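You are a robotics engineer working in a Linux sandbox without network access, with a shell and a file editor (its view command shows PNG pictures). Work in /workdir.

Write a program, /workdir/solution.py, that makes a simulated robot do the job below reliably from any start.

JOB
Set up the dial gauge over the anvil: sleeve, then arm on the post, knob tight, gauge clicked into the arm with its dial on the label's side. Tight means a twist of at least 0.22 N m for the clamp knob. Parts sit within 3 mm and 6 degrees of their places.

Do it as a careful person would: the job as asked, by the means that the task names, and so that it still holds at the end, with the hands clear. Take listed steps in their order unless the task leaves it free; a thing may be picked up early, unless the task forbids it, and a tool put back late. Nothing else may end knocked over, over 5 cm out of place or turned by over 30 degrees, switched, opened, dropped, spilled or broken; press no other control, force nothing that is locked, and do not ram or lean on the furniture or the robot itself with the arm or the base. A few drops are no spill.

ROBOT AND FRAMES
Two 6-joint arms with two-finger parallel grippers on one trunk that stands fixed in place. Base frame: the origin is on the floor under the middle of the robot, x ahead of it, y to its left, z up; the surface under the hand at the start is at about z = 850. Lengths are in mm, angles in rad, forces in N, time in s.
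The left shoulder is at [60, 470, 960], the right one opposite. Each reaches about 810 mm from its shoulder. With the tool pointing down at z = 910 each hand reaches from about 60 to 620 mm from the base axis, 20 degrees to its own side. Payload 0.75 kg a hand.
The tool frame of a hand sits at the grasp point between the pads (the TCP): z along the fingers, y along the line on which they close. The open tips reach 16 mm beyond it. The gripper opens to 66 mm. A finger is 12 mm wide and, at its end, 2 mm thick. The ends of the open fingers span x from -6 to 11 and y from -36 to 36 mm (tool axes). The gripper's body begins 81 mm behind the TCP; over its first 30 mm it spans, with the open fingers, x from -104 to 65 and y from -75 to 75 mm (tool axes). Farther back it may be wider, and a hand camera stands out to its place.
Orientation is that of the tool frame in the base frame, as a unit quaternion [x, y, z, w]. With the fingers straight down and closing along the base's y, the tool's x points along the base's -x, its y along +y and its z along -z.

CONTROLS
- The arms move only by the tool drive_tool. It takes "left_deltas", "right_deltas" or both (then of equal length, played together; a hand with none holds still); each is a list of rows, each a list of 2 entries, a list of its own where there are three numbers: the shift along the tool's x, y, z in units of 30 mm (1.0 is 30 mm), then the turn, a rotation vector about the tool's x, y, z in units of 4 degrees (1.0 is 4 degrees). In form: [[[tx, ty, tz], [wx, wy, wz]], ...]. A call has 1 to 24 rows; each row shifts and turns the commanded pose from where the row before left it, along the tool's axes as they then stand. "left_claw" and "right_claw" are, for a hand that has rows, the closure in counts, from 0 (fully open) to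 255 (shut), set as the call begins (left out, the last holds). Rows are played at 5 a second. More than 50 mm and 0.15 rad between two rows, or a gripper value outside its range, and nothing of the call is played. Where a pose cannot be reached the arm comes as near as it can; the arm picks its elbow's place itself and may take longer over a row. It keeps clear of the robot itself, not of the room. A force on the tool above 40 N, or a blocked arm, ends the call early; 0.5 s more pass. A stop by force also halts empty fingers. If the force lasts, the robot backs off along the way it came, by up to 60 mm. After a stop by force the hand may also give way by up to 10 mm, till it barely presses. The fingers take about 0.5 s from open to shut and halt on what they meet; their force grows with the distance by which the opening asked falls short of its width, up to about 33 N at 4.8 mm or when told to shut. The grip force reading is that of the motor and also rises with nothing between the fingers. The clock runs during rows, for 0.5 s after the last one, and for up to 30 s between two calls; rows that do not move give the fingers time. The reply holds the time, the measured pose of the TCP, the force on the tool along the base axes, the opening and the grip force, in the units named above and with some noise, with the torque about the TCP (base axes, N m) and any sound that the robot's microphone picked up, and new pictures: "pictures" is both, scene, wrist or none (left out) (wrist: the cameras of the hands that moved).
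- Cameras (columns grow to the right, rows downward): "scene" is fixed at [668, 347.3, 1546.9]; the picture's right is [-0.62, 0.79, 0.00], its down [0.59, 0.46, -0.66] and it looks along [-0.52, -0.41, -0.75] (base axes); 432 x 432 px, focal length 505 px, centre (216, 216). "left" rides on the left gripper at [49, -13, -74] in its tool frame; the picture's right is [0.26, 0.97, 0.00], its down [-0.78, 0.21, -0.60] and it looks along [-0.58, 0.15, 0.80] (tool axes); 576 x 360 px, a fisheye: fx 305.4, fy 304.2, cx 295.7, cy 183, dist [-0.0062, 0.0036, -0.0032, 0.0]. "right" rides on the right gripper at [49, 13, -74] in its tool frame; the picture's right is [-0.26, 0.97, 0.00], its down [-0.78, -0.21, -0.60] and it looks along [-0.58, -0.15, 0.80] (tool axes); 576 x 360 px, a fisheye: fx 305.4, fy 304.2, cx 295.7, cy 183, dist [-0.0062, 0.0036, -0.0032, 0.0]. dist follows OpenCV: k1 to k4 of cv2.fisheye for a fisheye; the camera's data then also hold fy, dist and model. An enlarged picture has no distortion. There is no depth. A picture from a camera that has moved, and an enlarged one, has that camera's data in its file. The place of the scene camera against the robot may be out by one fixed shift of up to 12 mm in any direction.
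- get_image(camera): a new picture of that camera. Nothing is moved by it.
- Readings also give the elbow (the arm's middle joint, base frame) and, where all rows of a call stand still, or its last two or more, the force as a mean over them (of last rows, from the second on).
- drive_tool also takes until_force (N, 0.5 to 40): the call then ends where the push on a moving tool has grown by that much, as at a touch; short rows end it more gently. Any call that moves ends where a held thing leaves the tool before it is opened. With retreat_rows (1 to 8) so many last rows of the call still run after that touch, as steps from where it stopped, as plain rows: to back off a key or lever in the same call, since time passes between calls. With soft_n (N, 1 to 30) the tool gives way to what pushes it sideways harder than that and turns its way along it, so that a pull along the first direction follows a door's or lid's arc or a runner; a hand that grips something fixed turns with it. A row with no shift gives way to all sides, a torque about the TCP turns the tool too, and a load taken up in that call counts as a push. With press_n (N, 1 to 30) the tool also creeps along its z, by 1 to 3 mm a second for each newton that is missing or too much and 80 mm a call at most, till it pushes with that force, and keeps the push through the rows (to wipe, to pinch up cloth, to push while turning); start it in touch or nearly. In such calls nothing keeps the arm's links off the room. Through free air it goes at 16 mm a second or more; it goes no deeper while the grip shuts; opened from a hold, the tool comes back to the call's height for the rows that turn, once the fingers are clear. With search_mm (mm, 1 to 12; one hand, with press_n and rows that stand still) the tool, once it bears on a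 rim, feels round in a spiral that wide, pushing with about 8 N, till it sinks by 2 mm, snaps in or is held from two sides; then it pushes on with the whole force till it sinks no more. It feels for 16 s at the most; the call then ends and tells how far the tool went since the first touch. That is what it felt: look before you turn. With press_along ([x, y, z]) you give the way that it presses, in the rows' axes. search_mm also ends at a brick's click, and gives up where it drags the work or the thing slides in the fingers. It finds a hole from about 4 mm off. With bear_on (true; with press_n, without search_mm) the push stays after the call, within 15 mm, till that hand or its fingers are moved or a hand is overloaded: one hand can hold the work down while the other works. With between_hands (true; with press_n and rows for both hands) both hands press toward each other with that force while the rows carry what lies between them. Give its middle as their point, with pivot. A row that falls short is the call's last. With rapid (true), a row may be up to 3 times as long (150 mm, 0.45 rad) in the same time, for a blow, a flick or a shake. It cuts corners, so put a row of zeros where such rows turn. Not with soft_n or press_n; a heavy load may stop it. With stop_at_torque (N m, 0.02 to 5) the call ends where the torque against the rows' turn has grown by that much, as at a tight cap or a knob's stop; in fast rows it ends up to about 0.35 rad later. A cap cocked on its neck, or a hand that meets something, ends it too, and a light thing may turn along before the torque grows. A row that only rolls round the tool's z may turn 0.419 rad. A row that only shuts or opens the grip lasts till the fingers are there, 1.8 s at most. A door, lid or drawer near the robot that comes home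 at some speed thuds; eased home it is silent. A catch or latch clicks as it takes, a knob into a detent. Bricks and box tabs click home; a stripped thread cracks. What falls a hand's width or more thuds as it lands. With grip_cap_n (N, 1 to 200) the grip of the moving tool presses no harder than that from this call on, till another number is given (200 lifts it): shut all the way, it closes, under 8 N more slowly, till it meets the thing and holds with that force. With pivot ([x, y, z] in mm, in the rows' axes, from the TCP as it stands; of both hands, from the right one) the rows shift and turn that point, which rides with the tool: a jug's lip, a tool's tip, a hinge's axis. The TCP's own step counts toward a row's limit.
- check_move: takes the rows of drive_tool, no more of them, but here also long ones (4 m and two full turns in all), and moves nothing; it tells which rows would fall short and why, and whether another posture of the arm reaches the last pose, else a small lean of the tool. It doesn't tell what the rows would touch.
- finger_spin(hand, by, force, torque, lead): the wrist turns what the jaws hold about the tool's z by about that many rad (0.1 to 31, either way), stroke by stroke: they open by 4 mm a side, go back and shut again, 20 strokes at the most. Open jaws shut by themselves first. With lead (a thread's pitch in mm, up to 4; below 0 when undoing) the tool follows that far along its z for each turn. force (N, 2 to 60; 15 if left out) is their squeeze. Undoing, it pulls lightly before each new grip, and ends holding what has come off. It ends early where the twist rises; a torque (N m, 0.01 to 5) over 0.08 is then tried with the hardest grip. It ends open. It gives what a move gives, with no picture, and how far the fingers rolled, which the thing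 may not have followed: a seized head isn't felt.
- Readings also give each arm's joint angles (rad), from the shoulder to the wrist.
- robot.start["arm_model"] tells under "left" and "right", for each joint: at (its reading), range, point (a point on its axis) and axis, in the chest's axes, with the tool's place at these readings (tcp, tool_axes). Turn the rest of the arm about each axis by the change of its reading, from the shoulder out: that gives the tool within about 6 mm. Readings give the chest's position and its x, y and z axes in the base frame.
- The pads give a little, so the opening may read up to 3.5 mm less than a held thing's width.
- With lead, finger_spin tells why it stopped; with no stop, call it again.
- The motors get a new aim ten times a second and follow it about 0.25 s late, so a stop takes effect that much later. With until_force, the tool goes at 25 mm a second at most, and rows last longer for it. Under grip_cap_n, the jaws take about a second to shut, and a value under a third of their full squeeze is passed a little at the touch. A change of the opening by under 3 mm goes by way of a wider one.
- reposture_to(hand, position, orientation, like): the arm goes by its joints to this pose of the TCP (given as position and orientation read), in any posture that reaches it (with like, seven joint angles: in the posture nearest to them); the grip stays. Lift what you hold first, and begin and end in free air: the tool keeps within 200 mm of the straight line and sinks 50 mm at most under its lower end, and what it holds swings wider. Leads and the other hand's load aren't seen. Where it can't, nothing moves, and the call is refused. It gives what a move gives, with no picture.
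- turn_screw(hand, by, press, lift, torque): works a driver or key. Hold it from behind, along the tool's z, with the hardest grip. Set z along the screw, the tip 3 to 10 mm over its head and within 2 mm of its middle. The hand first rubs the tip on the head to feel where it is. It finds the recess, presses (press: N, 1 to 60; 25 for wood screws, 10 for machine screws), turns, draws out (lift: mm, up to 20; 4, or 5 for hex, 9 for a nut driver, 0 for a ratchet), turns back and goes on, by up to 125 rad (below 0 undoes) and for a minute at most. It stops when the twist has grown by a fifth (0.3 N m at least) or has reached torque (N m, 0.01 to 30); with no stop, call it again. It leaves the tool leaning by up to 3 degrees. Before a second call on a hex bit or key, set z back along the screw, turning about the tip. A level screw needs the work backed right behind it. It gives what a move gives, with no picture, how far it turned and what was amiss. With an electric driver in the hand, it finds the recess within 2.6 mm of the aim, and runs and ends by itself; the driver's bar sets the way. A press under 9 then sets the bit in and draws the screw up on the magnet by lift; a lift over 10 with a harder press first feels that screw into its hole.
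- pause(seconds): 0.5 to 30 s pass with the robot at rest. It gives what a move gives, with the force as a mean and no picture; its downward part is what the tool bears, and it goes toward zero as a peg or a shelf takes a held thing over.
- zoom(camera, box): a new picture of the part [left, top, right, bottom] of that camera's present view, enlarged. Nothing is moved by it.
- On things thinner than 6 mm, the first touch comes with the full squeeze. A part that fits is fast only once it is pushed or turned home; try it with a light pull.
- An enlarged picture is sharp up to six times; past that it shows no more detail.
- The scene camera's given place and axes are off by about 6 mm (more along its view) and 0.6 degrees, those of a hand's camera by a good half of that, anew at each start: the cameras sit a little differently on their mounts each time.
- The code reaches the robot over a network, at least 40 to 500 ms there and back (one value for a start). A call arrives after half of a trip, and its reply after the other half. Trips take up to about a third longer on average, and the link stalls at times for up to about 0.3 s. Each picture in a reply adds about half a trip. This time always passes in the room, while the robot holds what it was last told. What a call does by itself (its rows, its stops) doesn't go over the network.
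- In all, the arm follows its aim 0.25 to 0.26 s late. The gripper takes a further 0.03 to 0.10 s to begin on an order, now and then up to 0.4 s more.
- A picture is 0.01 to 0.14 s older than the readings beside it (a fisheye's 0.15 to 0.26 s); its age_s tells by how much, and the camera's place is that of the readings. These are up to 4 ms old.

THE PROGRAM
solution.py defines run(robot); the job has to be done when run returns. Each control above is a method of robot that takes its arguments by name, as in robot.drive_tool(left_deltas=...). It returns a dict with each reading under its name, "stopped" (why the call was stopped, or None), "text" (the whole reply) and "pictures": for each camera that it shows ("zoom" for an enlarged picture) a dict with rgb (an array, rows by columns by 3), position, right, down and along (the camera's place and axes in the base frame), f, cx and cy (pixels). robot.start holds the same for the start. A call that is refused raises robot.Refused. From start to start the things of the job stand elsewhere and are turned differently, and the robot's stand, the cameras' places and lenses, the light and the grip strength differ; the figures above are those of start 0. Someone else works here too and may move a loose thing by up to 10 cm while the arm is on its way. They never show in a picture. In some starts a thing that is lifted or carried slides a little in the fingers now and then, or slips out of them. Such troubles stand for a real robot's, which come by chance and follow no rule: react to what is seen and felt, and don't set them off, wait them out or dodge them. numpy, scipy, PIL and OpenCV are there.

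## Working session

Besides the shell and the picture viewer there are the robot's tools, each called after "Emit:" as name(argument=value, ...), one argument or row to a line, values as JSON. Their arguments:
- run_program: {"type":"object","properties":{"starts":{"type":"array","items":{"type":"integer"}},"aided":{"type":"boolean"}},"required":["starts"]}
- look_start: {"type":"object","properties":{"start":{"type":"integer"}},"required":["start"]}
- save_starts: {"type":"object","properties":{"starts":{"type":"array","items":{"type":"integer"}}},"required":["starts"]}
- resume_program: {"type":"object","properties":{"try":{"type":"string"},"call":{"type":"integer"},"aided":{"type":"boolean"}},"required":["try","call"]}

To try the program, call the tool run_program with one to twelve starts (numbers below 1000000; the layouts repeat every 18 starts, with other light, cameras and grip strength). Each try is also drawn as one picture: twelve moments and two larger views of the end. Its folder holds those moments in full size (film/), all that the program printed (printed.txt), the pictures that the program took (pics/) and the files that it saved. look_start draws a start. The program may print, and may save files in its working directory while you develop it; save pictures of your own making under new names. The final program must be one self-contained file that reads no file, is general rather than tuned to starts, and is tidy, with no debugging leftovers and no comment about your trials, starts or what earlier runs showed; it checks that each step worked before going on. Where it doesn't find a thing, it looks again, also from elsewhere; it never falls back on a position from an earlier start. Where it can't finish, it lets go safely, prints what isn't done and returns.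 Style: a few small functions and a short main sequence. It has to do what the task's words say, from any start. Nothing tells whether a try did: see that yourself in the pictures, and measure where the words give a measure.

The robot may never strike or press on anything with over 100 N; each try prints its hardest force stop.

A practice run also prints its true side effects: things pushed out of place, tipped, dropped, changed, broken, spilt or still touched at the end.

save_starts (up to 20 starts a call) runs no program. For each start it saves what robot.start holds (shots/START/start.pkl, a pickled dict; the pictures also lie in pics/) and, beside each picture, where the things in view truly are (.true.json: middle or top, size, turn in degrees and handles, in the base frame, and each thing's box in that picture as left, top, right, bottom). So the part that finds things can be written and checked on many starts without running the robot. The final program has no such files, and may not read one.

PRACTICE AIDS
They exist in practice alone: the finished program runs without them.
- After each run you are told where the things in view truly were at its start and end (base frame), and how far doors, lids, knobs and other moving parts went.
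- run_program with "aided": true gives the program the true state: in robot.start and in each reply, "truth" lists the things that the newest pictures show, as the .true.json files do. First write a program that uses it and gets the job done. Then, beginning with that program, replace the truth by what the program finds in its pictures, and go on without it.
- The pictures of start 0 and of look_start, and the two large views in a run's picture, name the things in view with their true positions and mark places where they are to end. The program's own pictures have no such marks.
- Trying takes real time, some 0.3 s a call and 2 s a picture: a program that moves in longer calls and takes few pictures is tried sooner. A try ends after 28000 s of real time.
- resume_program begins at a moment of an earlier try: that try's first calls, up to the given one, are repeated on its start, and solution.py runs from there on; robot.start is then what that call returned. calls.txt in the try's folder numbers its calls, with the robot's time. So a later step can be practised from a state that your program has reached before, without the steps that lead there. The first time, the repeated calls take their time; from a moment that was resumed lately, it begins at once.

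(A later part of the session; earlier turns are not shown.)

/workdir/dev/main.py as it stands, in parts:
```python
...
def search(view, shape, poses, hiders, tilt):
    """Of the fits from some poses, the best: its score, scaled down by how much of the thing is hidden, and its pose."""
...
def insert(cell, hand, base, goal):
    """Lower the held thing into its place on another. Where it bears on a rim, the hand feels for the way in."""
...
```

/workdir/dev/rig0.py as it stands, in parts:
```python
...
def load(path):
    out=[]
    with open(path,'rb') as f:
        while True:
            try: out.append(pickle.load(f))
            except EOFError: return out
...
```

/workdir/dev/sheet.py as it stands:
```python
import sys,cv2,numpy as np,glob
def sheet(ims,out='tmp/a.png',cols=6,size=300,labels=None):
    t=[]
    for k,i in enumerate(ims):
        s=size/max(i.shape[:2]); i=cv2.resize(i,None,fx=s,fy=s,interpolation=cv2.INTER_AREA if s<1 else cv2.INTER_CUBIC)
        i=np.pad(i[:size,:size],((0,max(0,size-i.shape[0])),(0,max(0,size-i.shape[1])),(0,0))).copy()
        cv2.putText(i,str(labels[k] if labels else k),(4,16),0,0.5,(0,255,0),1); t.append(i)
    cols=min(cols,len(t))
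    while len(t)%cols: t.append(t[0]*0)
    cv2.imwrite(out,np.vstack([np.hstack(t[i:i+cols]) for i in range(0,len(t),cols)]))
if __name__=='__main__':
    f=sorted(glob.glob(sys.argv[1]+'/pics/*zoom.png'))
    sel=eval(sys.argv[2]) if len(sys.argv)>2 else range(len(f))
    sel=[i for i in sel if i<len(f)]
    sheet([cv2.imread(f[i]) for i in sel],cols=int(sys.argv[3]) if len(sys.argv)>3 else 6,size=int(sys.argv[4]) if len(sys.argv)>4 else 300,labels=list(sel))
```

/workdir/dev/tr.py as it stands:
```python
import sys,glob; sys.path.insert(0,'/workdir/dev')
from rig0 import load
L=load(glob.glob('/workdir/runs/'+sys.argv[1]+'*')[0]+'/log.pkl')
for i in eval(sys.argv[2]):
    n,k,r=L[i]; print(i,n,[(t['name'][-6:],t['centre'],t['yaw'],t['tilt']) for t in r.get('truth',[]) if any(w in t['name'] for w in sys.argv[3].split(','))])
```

```bash
cd /workdir; sed -n '113,260p' runs/034_start50/out.txt | grep -v "drive . [0-9]*  \[.*[0-9]  $" | sed 's/  */ /g' | cut -c1-150
```

```text
[407] RELEASE right
[409] NEXT_MOVE gauge
[409] gauge right -8 open 66.0 at [ 355.0 -183.8 934.7] tool z [ 0.6 -0.7 -0.3] -> stand [403.0 -62.9 975.0] [ 0.9 0.1 -0.3] cpu 38
[409] PICK
[413] see r stand out of view
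[413] see r gauge 0.69 395 [-3.5 -2.9 -5.7 0.2 -1.7 0.2] 
[413] see r gauge 0.70 396 [-0.3 -0.3 -0.1 0.3 -0.3 0.1] 
[413] see r rest 0.63 153 [-1.7 -3.6 -4.2 -0.8 0.9 -0.1] 
[413] TROUBLE pick there is no room for that grasp of the gauge
[413] TROUBLE fit_part there is no room for that grasp of the gauge
[413] BACK_OFF
[415] FIT_PART gauge
[415] NEXT_MOVE gauge
[415] gauge right -16 open 66.0 at [ 353.2 -186.6 929.2] tool z [ 0.5 -0.7 -0.5] -> stand [403.0 -62.9 975.0] [ 0.9 0.1 -0.5] cpu 41
[415] PICK
[418] see r stand out of view
[418] see r gauge 0.61 417 [-0.3 0.3 -0.2 0.3 0.1 0.1] 
[418] see r gauge 0.62 417 [ 0.0 -0.0 -0.1 0.0 0.0 -0.0] 
[418] see r rest 0.78 118 [ 0.4 1.5 -3.6 -0.3 0.3 0.1] 
[421] see r gauge 0.61 406 [ 0.6 0.5 0.2 -0.1 0.0 -0.1] 
[426] see r gauge 0.65 405 [ 0.3 1.3 -0.2 -2.1 2.5 0.2] 
[426] INSERT right stand
[429] see r gauge 0.69 406 [-0.0 -0.0 0.1 0.6 -0.1 -0.0] 
[429] see r stand 0.83 704 [ 4.0 -9.0 -5.1 -1.3 0.6 0.5] 
[433] see r gauge 0.61 406 [-0.1 -0.0 0.2 -0.5 -0.2 0.1] 
[433] see r gauge 0.32 385 [ 6.4 2.3 -0.5 -1.6 3.3 -1.1] REJECTED
[433] see r gauge 0.27 404 [-4.0 -3.3 -3.9 -0.4 -2.6 -3.4] REJECTED
[433] see r gauge 0.26 243 [ 1.1 -0.9 1.0 -4.0 -0.9 0.8] REJECTED
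[433] see r gauge 0.26 398 [ 3.6 -2.0 -2.8 -0.4 -5.3 -0.9] REJECTED
[433] see r gauge 0.28 259 [ 0.6 0.1 -0.6 2.0 -1.5 -2.1] REJECTED
[433] see r gauge 0.20 373 [-5.3 -3.0 -3.4 0.8 3.0 -0.6] REJECTED
[433] see r stand 0.84 637 [-0.1 0.8 0.2 0.0 -0.1 0.1] 
[433] LINE_UP right stand
[438] see r gauge 0.66 415 [-0.0 0.1 0.1 3.3 0.1 -0.1] 
[438] see r stand 0.83 537 [ 0.1 -0.3 0.2 -0.0 0.0 -0.0] 
[438] miss 1.3 up 0.2 ang 3.3
[441] see r gauge 0.64 414 [ 0.0 0.0 -0.0 -0.0 -0.0 0.0] 
[441] see r gauge 0.30 382 [ 7.6 3.9 -0.0 -0.6 -0.0 -0.3] REJECTED
[441] see r gauge 0.29 413 [-8.2 -1.7 0.7 -1.8 -0.2 1.6] REJECTED
[441] see r gauge 0.27 257 [-1.6 0.6 -2.6 1.1 -6.2 -2.6] REJECTED
[441] see r gauge 0.25 404 [ 2.0 -1.6 0.8 -2.7 -7.3 -0.6] REJECTED
[441] see r gauge 0.28 236 [ 0.0 0.6 -0.6 3.3 1.4 -0.7] REJECTED
[441] see r gauge 0.17 376 [-6.1 -2.7 -2.1 2.9 2.0 0.5] REJECTED
[441] see r stand 0.85 513 [-0.2 0.0 -0.2 -0.0 0.0 0.0] 
[441] miss 1.1 up -0.1 ang 0.2
[443] see r gauge 0.68 401 [ 0.0 -0.1 -0.0 -4.5 -0.5 -0.0] 
[443] see r stand 0.85 495 [-0.1 0.4 0.2 0.0 0.0 -0.1] 
[443] miss 1.1 up -1.2 ang 5.0
[446] see r gauge 0.65 410 [-0.0 0.0 0.0 3.2 0.3 0.0] 
[446] see r stand 0.83 535 [ 0.5 -0.2 -0.2 -0.0 -0.0 0.0] 
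[446] miss 1.1 up 0.6 ang 3.1
[449] see r gauge 0.68 411 [ 0.0 -0.1 0.0 -4.9 -0.5 -0.1] 
[449] see r stand 0.84 511 [-0.4 -0.1 0.1 0.0 0.0 0.0] 
[449] miss 0.6 up 1.1 ang 5.0
[449] TROUBLE line_up the gauge cannot be lined up
[449] TROUBLE insert the gauge cannot be lined up
[449] TROUBLE fit_part the gauge cannot be lined up
[449] BACK_OFF
[449] SET_ASIDE right
[449] INSERT right rest
[454] see r gauge 0.66 405 [-0.1 0.1 -0.5 0.5 3.7 0.1] 
[454] see r rest 0.86 189 [ 0.5 11.1 4.5 1.4 -0.4 -0.5] 
[458] see r gauge 0.64 410 [-0.0 -0.1 0.3 -0.2 -3.3 -0.0] 
[458] see r rest 0.92 149 [ 0.5 -0.2 0.1 -0.2 -0.1 -0.2] 
[458] LINE_UP right rest
[463] see r gauge 0.66 410 [ 0.0 -0.0 0.0 0.1 0.1 -0.0] 
[463] see r rest 0.93 114 [-0.2 0.2 -0.1 -0.0 0.0 -0.1] 
[463] miss 1.2 up 1.4 ang 0.2
[467] see r gauge 0.66 409 [ 0.0 -0.0 -0.0 0.1 0.0 0.0] 
[467] see r rest 0.92 111 [ 0.0 0.1 -0.1 0.0 0.0 -0.0] 
[467] miss 1.4 up 0.4 ang 0.2
[469] see r gauge 0.66 409 [-0.0 -0.0 0.0 0.0 0.0 0.0] 
[469] see r rest 0.93 106 [ 0.2 0.0 -0.2 -0.0 0.0 -0.0] 
[469] miss 0.9 up 0.9 ang 0.3
[470] drive r 22 {'press_n': 4} [ 353.5 -188.2 932.4] err [ 2.8 -0.1 -54.0] F [-0.7 -0.3 6.2] tq -0.08 w 52.9 
[470] miss 2.6 up -0.8 ang 0.6
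[470] miss 2.6 up -0.8 ang 0.6
[471] see r gauge 0.63 370 [ 0.0 -0.0 0.2 -2.7 0.1 0.1] 
[471] see r gauge 0.31 376 [ 0.1 5.9 -0.9 -7.6 1.0 -0.4] REJECTED
[471] see r gauge 0.64 371 [-0.2 -0.2 -1.6 9.1 -1.6 -1.0] 
[471] see r gauge 0.20 263 [-0.8 0.4 0.1 0.2 -0.3 0.4] REJECTED
[471] see r gauge 0.19 345 [-2.8 2.1 -3.6 13.3 -0.5 -3.5] REJECTED
[471] see r gauge 0.30 238 [ 0.6 2.4 3.3 -2.2 0.6 -3.1] REJECTED
[471] see r gauge 0.18 317 [ 3.9 3.7 -3.5 7.4 -2.4 -1.8] REJECTED
[471] see r rest 0.55 80 [ 0.9 -0.2 -0.4 -0.0 -0.0 -0.0] 
[471] miss 2.6 up 0.4 ang 2.5
[471] RELEASE right
[472] drive r 6 {'until_force': 0.8} [ 352.2 -188.0 932.9] err [-0.0 0.0 0.0] F [ 2.4 1.9 -0.7] tq 0.01 w 52.9 stopped in row 3 (right hand): the forc
[475] FIT_PART gauge
[475] NEXT_MOVE gauge
[475] gauge right -16 open 66.0 at [ 352.2 -186.2 934.2] tool z [ 0.1 0.8 -0.5] -> stand [403.0 -62.9 975.0] [ 0.9 0.1 -0.5] cpu 62
[475] PICK
[478] see r stand 0.76 870 [-2.9 -6.8 0.1 -0.2 -0.5 0.5] 
[478] see r gauge 0.57 424 [-1.0 5.8 -1.1 1.2 -1.7 0.0] 
[478] see r gauge 0.58 426 [-0.2 -0.0 0.0 0.0 -0.2 0.0] 
[478] see r rest 0.62 101 [ 1.8 4.5 0.8 0.0 -0.0 -0.6] 
```

```bash
cd /workdir; python3 - <<'EOF'
import cv2,glob,json
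a=cv2.imread('start0/pics/000_scene.png'); print(a.shape)
f=cv2.imread('runs/032_start50/film.png'); print(f.shape)
print(sorted(glob.glob('runs/032_start50/film/*')))
a=cv2.resize(a,(900,900),interpolation=cv2.INTER_CUBIC)
h=f.shape[0]; g=f[int(h*.5):]; g=cv2.resize(g,(int(g.shape[1]*900/g.shape[0]),900))
cv2.imwrite('tmp/a.png',cv2.hconcat([a,g])[:, :2400])
EOF
cat dev/yaws.py | head -30
```

```text
(432, 432, 3)
(1000, 1280, 3)
['runs/032_start50/film/00_0s.png', 'runs/032_start50/film/01_53s.png', 'runs/032_start50/film/02_89s.png', 'runs/032_start50/film/03_117s.png', 'runs/032_start50/film/04_165s.png', 'runs/032_start50/film/05_211s.png', 'runs/032_start50/film/06_282s.png', 'runs/032_start50/film/07_350s.png', 'runs/032_start50/film/08_435s.png', 'runs/032_start50/film/09_540s.png', 'runs/032_start50/film/10_708s.png', 'runs/032_start50/film/11_853s.png']
"""arm yaw against the stand through a run, and the end places in the stand's frame: python3 dev/yaws.py RUN"""
import sys,glob,re,numpy as np; sys.path.insert(0,'/workdir/dev')
from rig0 import load
def one(d):
    L=load(d+'/log.pkl'); T={}; seq=[]; txt=open(d+'/out.txt').read()
    m=re.search(r'\[(\d+)\] TIGHTEN',txt); p=re.search(r'\[(\d+)\] PULL_TIGHT',txt); c=re.search(r'\[(\d+)\] CHECK_CLAMP',txt)
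    if not(m and p and c): return d[-11:]+' -'
    a,b,c=int(m[1]),int(p[1]),int(c[1]); last=None
    for i,(n,k,r) in enumerate(L):
        tr={t['name']:t for t in (r or {}).get('truth') or []}; T.update(tr)
        if 'gauge arm' in tr and 'gauge stand' in tr and i>a-25:
            y=int(tr['gauge arm']['yaw']-tr['gauge stand']['yaw']); seq.append(('<' if i<a else 't' if i<b else 'P' if i<=c else '>')+str(y))
    s=[x for j,x in enumerate(seq) if j==0 or x!=seq[j-1]]
    S=T['gauge stand']; y=np.radians(S['yaw']+90); R=np.array([[np.cos(y),np.sin(y)],[-np.sin(y),np.cos(y)]])
    g=R@(np.array(T['dial gauge']['centre'][:2])-S['centre'][:2])-(0,-34)
    seen=re.findall(r'see . arm [\d.]+ \d+ \[.* (\S+)\]',txt[txt.index('CHECK_CLAMP'):])[:1]
    return f"{d[-11:]} {' '.join(s)} | seen {seen} gauge off {g.round(1)} z {T['dial gauge']['centre'][2]} yaw {T['dial gauge']['yaw']-S['yaw']} stand {S['centre'][:2]} {S['yaw']}"
if __name__=='__main__':
    import multiprocessing as mp
    with mp.Pool(2) as p:
        for r in p.imap(one,sorted(sum((glob.glob(f'/workdir/runs/{x}*') for x in sys.argv[1:]),[]))): print(r)
```

View /workdir/tmp/a.png

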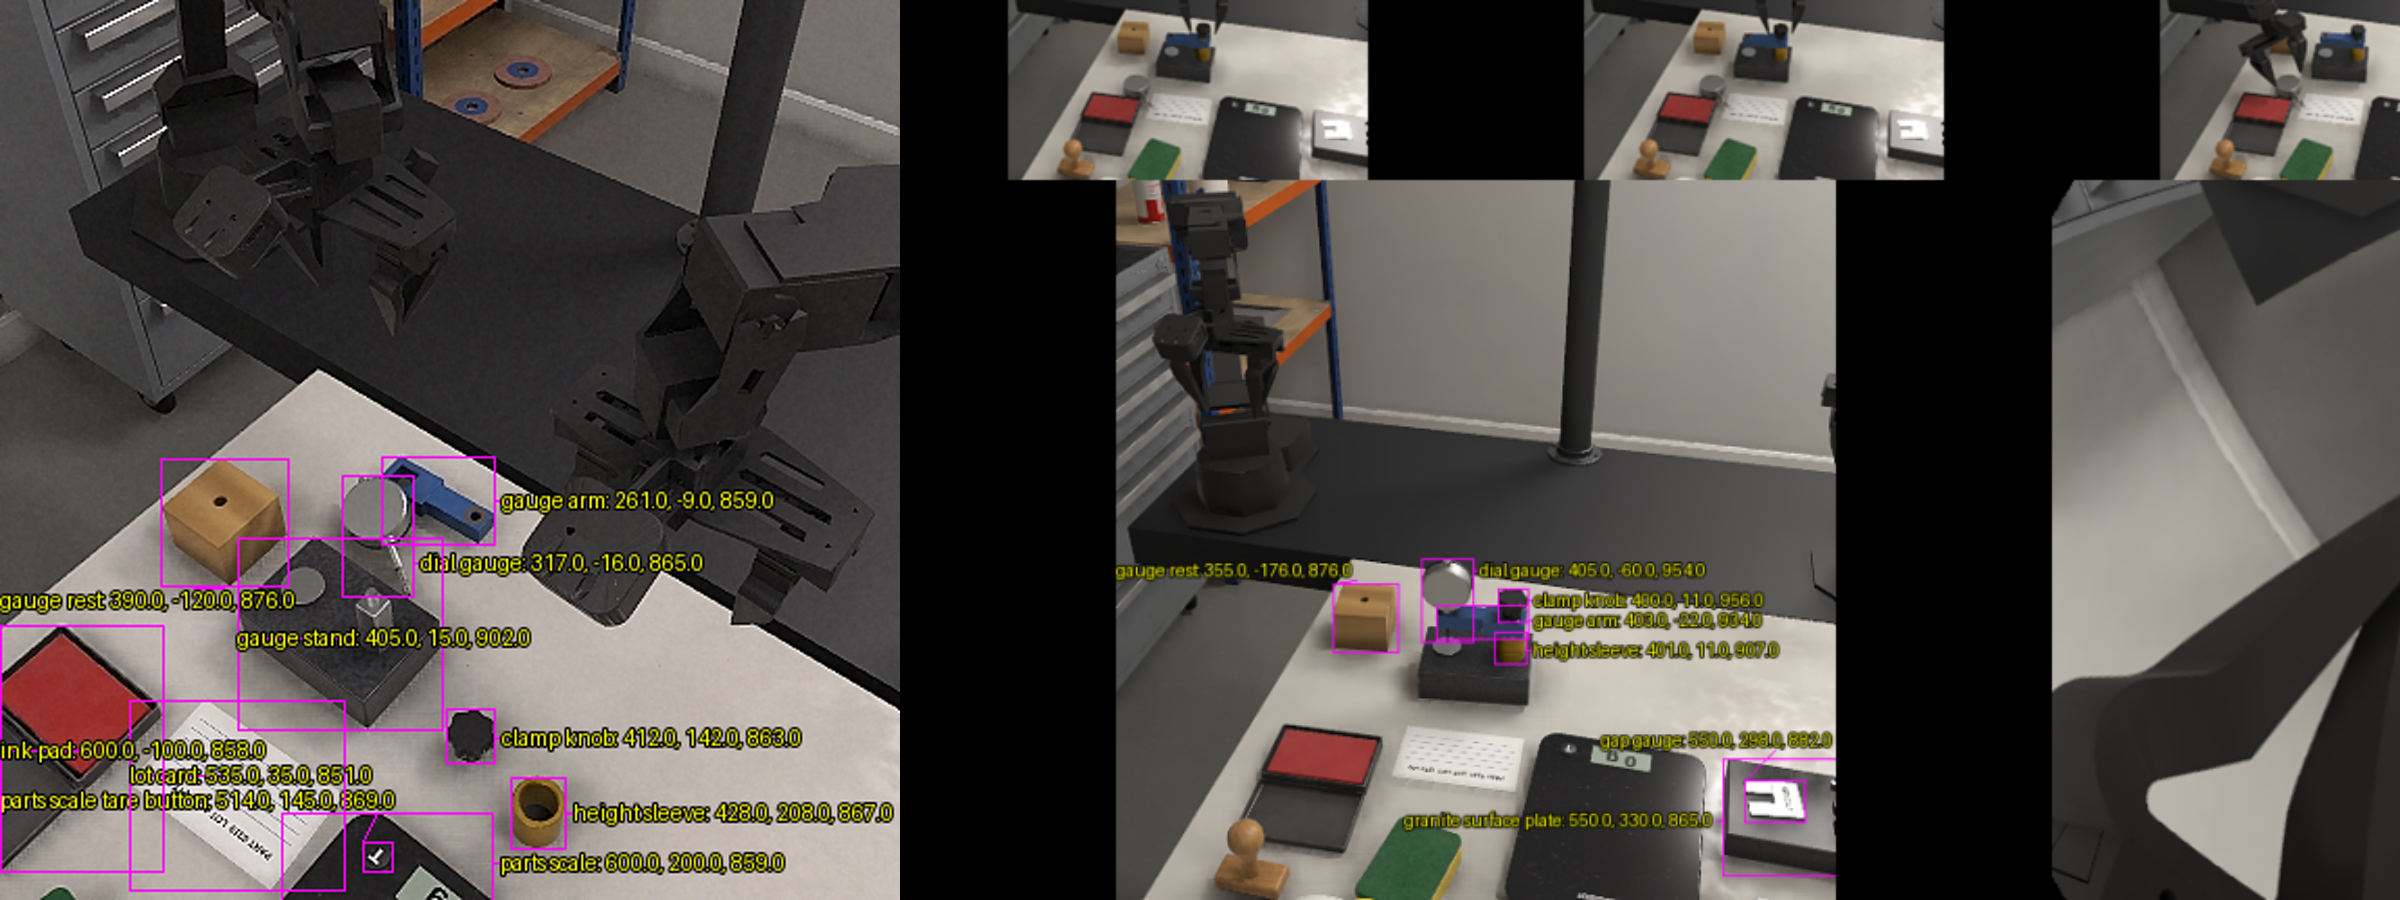

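```bash
cd /workdir; export OMP_NUM_THREADS=1; cat > tmp/drag.py <<'EOF'
import sys,glob,re,numpy as np; sys.path.insert(0,'/workdir/dev')
from rig0 import load
def one(d):
    L=load(d+'/log.pkl'); txt=open(d+'/out.txt').read()
    m=re.search(r'\[(\d+)\] TIGHTEN',txt); c=re.search(r'\[(\d+)\] CHECK_CLAMP',txt)
    if not(m and c): return ''
    rows=[]; ky=None; tot=0
    for i in range(int(m[1]),int(c[1])+1):
        r=L[i][2] or {}; T={t['name']:t for t in r.get('truth') or []}
        if not all(k in T for k in('gauge arm','gauge stand','clamp knob')) or L[i][0]!='drive_tool': continue
        k=T['clamp knob']['yaw']-T['gauge stand']['yaw']
        if ky is not None: tot+=-((k-ky+180)%360-180)
        ky=k; side='left' if 'left_deltas' in L[i][1] else 'right'
        rows.append((tot,int(T['gauge arm']['yaw']-T['gauge stand']['yaw']),T['gauge arm']['tilt'],r[side+'_wrist_torque'][2]))
    out=[]; last=None
    for t,y,ti,q in rows:
        if tot-t<330 and (t!=last) and (tot-t<45 or not out or (y,ti)!=st): out.append(f'{t-tot:.0f}:{y}/{ti}/{q:.2f}'.replace('0.','.')); st=(y,ti)
        last=t
    return d[-11:]+f' {tot:.0f} '+' '.join(out)
import multiprocessing as mp
with mp.Pool(2) as p:
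    for r in p.imap(one,sorted(glob.glob('/workdir/runs/032*'))): print(r)
EOF
timeout 200 python3 tmp/drag.py
```

```text
/032_start4 2185 -306:0/2/.12 -217:0/1/.13 -97:0/0/.12 -85:0/1/.14 -56:0/0/.12 -44:0/0/.14 -38:0/0/.13 -31:0/1/.12 -26:0/1/.15 -20:-2/0/.15 -14:-3/0/.28 -11:-3/0/.31 -8:-3/0/.37 -6:-3/0/.40 -3:-3/0/.41 0:-3/0/.52
032_start43 2160 -309:0/2/.10 -279:-1/2/.10 -189:-1/1/.09 -129:0/1/.11 -87:0/2/.12 -82:0/1/.12 -69:0/0/.10 -51:0/1/.08 -40:0/1/.11 -34:0/1/.13 -28:0/0/.10 -22:0/0/.10 -16:0/0/.30 -13:0/0/.29 -10:0/0/.34 -7:0/0/.40 -4:0/0/.42 -1:0/1/.40 0:0/1/.57
032_start45 2176 -316:0/2/.08 -197:0/1/.11 -76:-1/0/.15 -65:-1/1/.13 -41:-1/0/.17 -35:-1/0/.16 -28:-1/0/.12 -23:-1/0/.13 -17:0/0/.27 -11:0/1/.37 -8:0/1/.40 -5:0/1/.41 -2:-1/1/.43 0:-1/0/.64
032_start47 2162 -324:-1/2/.12 -233:0/2/-.04 -203:0/1/.13 -144:0/2/.13 -113:0/1/.16 -54:-1/1/.12 -48:0/1/.16 -42:0/1/.12 -36:0/0/.09 -30:0/0/.14 -24:-1/0/.11 -18:-1/0/.25 -13:0/1/.33 -10:0/1/.37 -7:-1/1/.42 -4:-1/1/.42 -1:-2/0/.42 0:-2/0/.58
032_start49 2197 -299:0/2/.05 -281:1/2/.15 -250:0/2/.11 -221:0/1/.09 -172:1/1/.18 -141:0/1/.11 -116:3/1/.17 -110:2/1/.17 -91:2/0/.16 -61:2/1/.14 -50:1/0/.13 -43:1/0/.14 -42:1/0/.09 -36:1/0/.24 -30:1/0/.26 -24:1/0/.25 -18:1/1/.12 -12:1/1/.16 -6:1/0/.25 0:1/0/.66
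032_start50 2186 -309:-1/2/.15 -231:-1/1/.06 -118:0/1/.11 -100:0/0/.08 -88:-1/1/.08 -76:0/1/.07 -58:0/0/.08 -40:0/0/.07 -34:0/0/.12 -28:0/1/.10 -23:0/1/.16 -16:-3/0/.23 -11:-3/0/.35 -8:-3/0/.37 -5:-3/0/.45 -3:-3/0/.49 0:-3/0/.53
032_start54 2217 -307:0/2/.07 -277:-1/2/.10 -246:-1/1/.14 -115:-1/0/.10 -108:-2/1/.12 -90:-2/0/.15 -60:-2/1/.25 -49:-2/0/.42 -45:-3/0/.17 -42:-3/0/.20 -39:-3/0/.21 -36:-3/0/.25 -33:-3/0/.29 -31:-3/0/.31 -30:-3/0/.07 -25:-3/0/.36 -22:-3/0/.16 -19:-3/0/.10 -16:-3/0/.14 -13:-3/0/.10 -10:-3/0/.13 -7:-3/0/.13 -4:-3/0/.16 -1:-3/0/.25 0:-3/0/.51
032_start55 2194 -313:0/2/.11 -223:0/1/.09 -193:0/2/.08 -163:0/1/.07 -151:0/2/.10 -145:0/1/.09 -86:0/0/.11 -62:0/1/.09 -50:-1/0/.15 -44:-2/0/.06 -38:-2/0/.13 -32:-2/0/.18 -26:-2/0/.18 -20:-2/0/.13 -14:-2/1/.09 -8:-2/0/.13 -3:-2/0/.49 0:-2/0/.61

032_start60 2204 -324:0/2/.12 -263:-1/2/.13 -203:-1/1/.10 -149:-1/2/.09 -143:-1/1/.14 -89:-1/0/.14 -59:0/1/.11 -47:-2/0/.10 -41:-2/0/.10 -35:-2/0/.16 -29:-2/0/.19 -23:-2/0/.20 -17:-2/0/.08 -11:-2/1/.11 -5:-2/0/.13 0:-2/0/.52
032_start66 2175 -312:0/2/.15 -194:0/1/.10 -165:0/2/.11 -159:0/1/.14 -117:0/2/.12 -111:0/1/.14 -59:0/0/.15 -41:0/0/.14 -35:0/0/.12 -29:0/1/.16 -23:0/1/.14 -17:-2/0/.15 -11:-2/0/.14 -5:-2/0/.14 0:-2/0/.65
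032_start69 2200 -321:0/2/.15 -231:0/1/.12 -201:0/2/.12 -171:0/1/.12 -153:0/2/.08 -148:0/1/.10 -106:0/2/.14 -100:0/1/.11 -88:0/0/.12 -64:0/1/.15 -52:-1/0/.14 -40:-1/0/.11 -34:-1/0/.17 -28:-1/0/.18 -22:-1/0/.17 -16:-1/1/.11 -10:-1/1/.16 -4:-3/0/.25 0:-3/0/.56
```

```bash
cd /workdir; python3 - <<'EOF'
import cv2,sys; sys.path.insert(0,'dev')
from sheet import sheet
n=[438,443,446,449,514,540,570,577]
import glob,os
n=[k for k in n if os.path.exists(f'runs/034_start50/ov/{k}.jpg')]
sheet([cv2.imread(f'runs/034_start50/ov/{k}.jpg') for k in n],out='tmp/a.png',cols=3,size=576,labels=n)
EOF
sed -n '439,450p' runs/034_start50/out.txt | sed 's/  */ /g' | cut -c1-150; grep -A1 NEXT_MOVE runs/032_start50/out.txt | tail -5 | cut -c1-170; grep -A1 NEXT_MOVE runs/034_start50/out.txt | head -3| cut -c1-170; python3 dev/tr.py 034_start50 '[69,74,77,80]' 'dial' 2>&1 | tail -5
```

```text
[533] RELEASE right
[534] drive r 6 {'until_force': 0.8} [404.0 -61.9 970.0] err [0.0 0.0 0.0] F [-3.2 -2.7 1.7] tq 0.29 w 52.6 stopped in row 3 (right hand): the force o
[535] drive r 4 [403.7 -61.9 969.8] err [-0.3 0.0 -0.2] F [-0.1 -0.6 -0.9] tq -0.07 w 66.0 
[536] drive r 7 [ 402.9 -62.0 1022.8] err [-1.1 -0.1 -2.2] F [ 0.1 -0.7 -3.8] tq 0.06 w 66.0 
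[537] drive r 2 [ 403.1 -61.9 1024.8] err [-0.9 -0.0 -0.2] F [ 0.0 0.3 -4.8] tq 0.08 w 66.0 
[537] INSPECT right gauge
[538] drive r 8 [ 403.2 -62.6 1103.4] err [ 0.1 -0.7 -1.4] F [-3.1 -9.1 -2.2] tq 0.08 w 66.0 
[539] drive r 2 [ 403.6 -62.2 1104.3] err [ 0.5 -0.3 -0.5] F [-4.3 -8.6 -2.7] tq 0.07 w 66.0 
[540] see r stand 0.79 413 [-10.4 0.4 -3.7 0.3 -4.1 0.2] 
[540] see r gauge 0.64 397 [-6.7 -2.5 -1.3 0.4 -1.4 0.1] 
[540] seated False [ -1.0 -0.4 0.2 -11.3 -0.1 -0.3] true [408.0, -59.0, 954.0] yaw -85.0 tilt 0
[540] NEXT_MOVE gauge
[369] NEXT_MOVE gauge
[369]   gauge right -45 open 66.0 at [ 497.2 -122.0  861.0] tool z [ 0.3  0.4 -0.9] -> rest [ 355.2 -181.7  934.3] [-0.4  0.8 -0.5] cpu 89
--
[404] NEXT_MOVE gauge
[404]   gauge right -18 open 66.0 at [ 353.1 -181.2  934.3] tool z [ 0.5 -0.7 -0.4] -> stand [405.5 -62.6 975.0] [ 0.9  0.1 -0.5] cpu 101
[370] NEXT_MOVE gauge
[370]   gauge right -46 open 66.0 at [ 497.2 -122.0  861.0] tool z [ 0.4  0.4 -0.9] -> rest [ 355.2 -181.7  934.3] [-0.5  0.7 -0.5] cpu 8
--
69 zoom [(' gauge', [407.0, -60.0, 1006.0], -86.0, 1)]
74 zoom [(' gauge', [406.0, -63.0, 1005.0], -86.0, 3)]
77 zoom [(' gauge', [406.0, -60.0, 1007.0], -85.0, 2)]
80 zoom [(' gauge', [406.0, -62.0, 1007.0], -85.0, 2)]
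```

View /workdir/tmp/a.png

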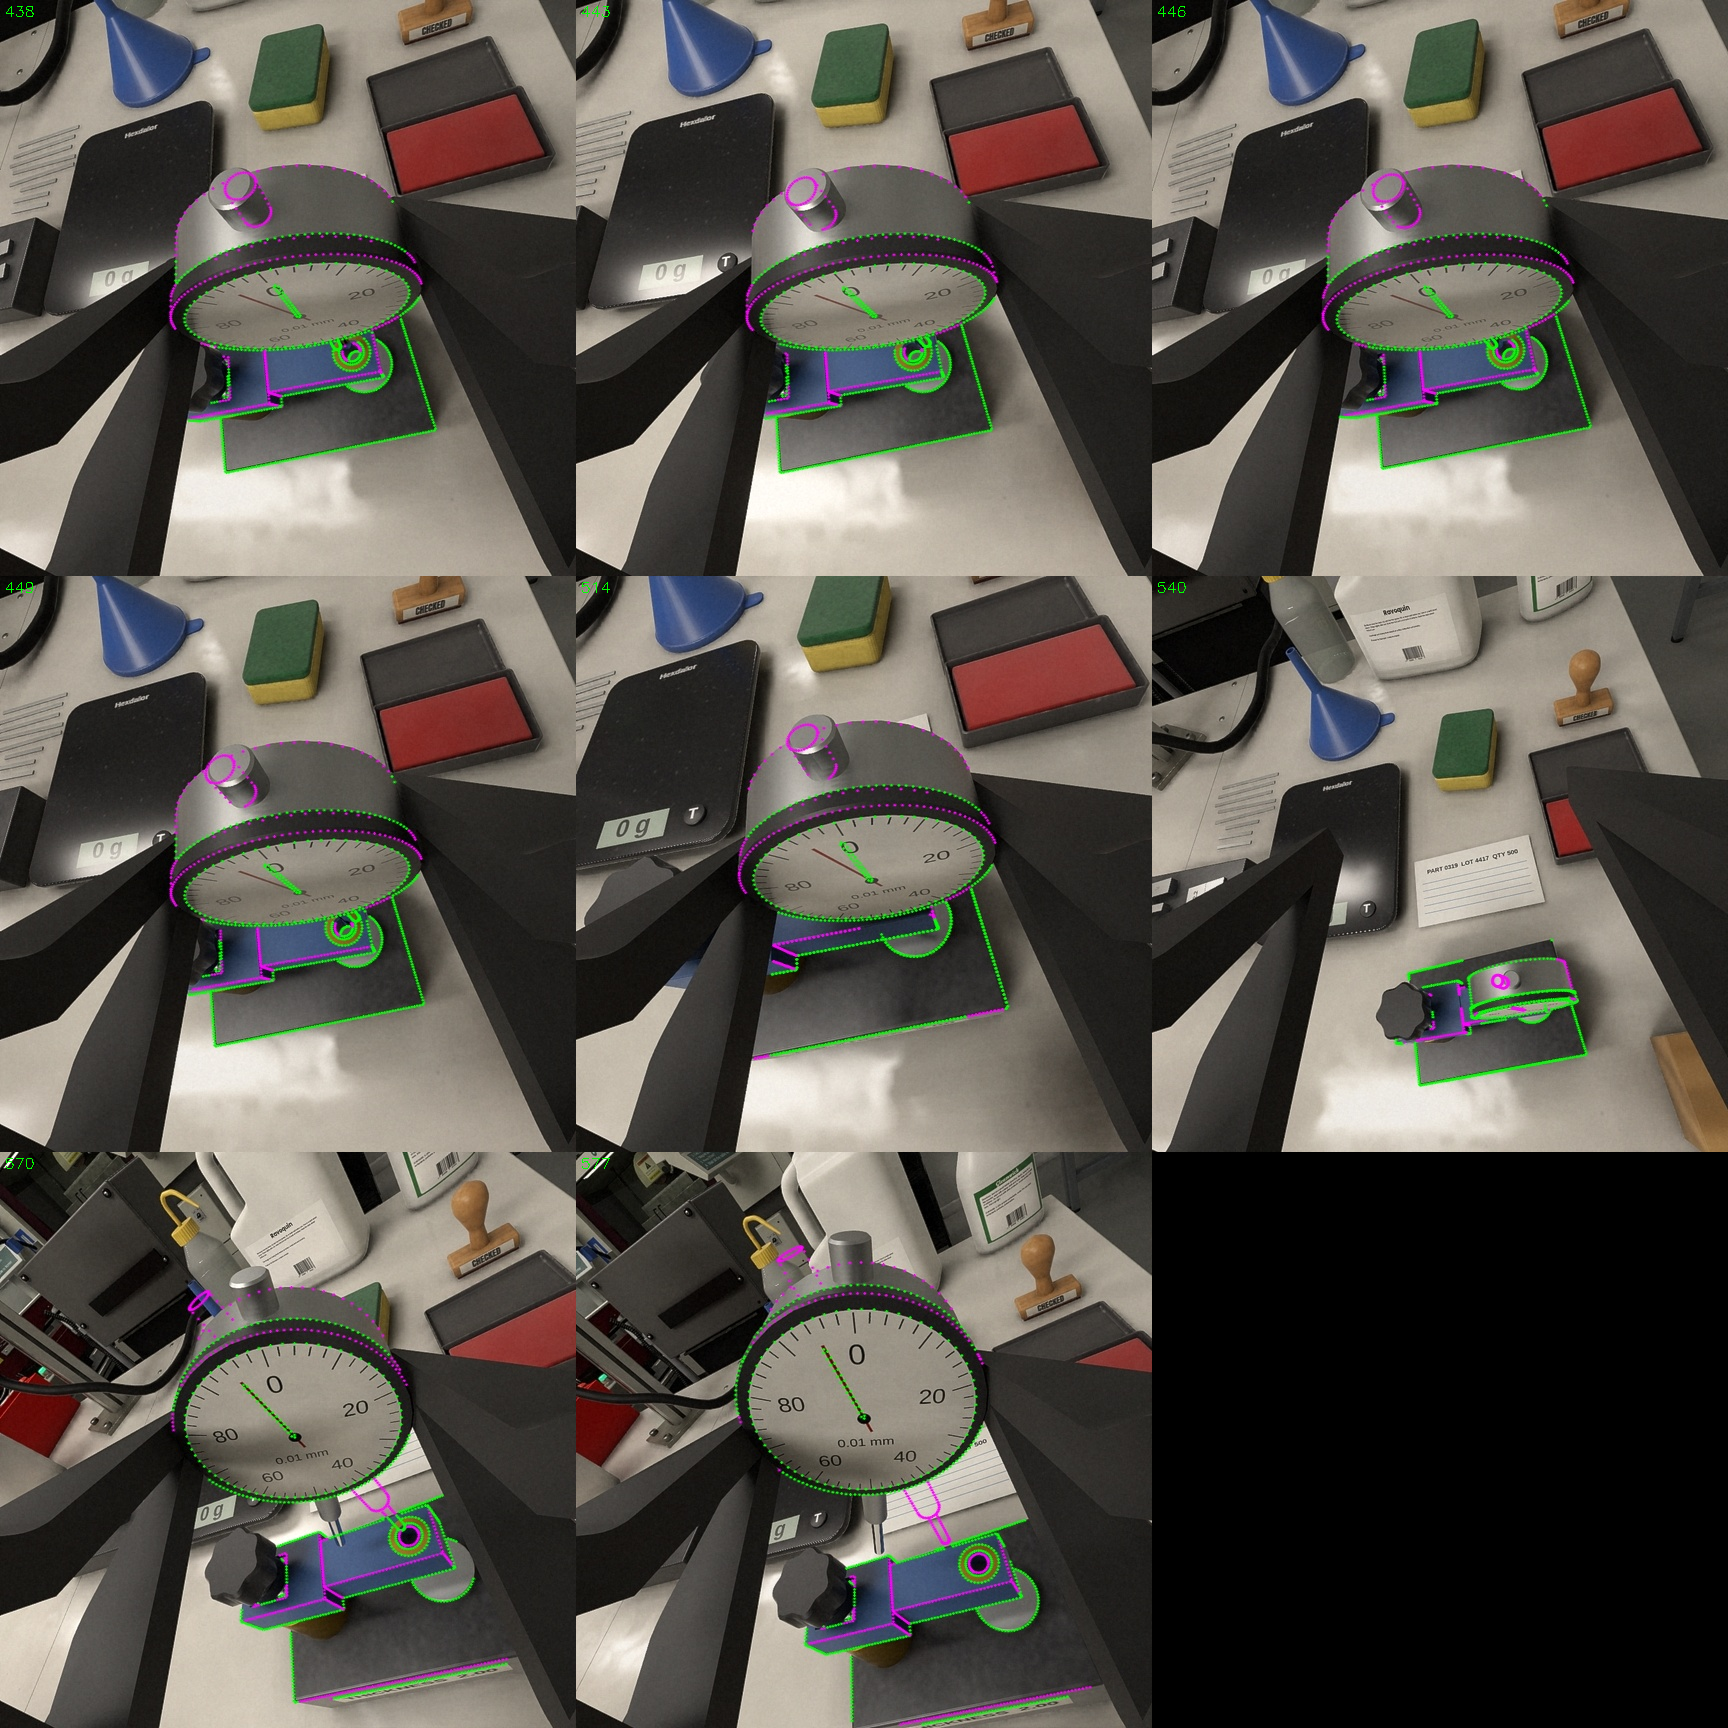

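```bash
cd /workdir; python3 - <<'EOF'
import cv2,sys,re,glob; sys.path.insert(0,'dev')
from sheet import sheet
ims=[];lab=[]
for d in sorted(glob.glob('runs/032*'))+sorted(glob.glob('runs/031*'))[:6]:
    t=open(d+'/out.txt').read()
    if 'fit_partgauge' not in t: continue
    t=t[t.index('fit_partgauge'):]
    if 'LINE_UP' not in t: continue
    t=t[t.rindex('LINE_UP'):]
    n=re.search(r'\[(\d+)\]   see',t)[1]
    im=cv2.imread(f'{d}/ov/{int(n):03d}.jpg'); ims.append(im[60:460,90:490]); lab.append(d[-2:])
sheet(ims[:12],out='tmp/a.png',cols=4,size=480,labels=lab[:12])
EOF
```

```text
(no output)
```

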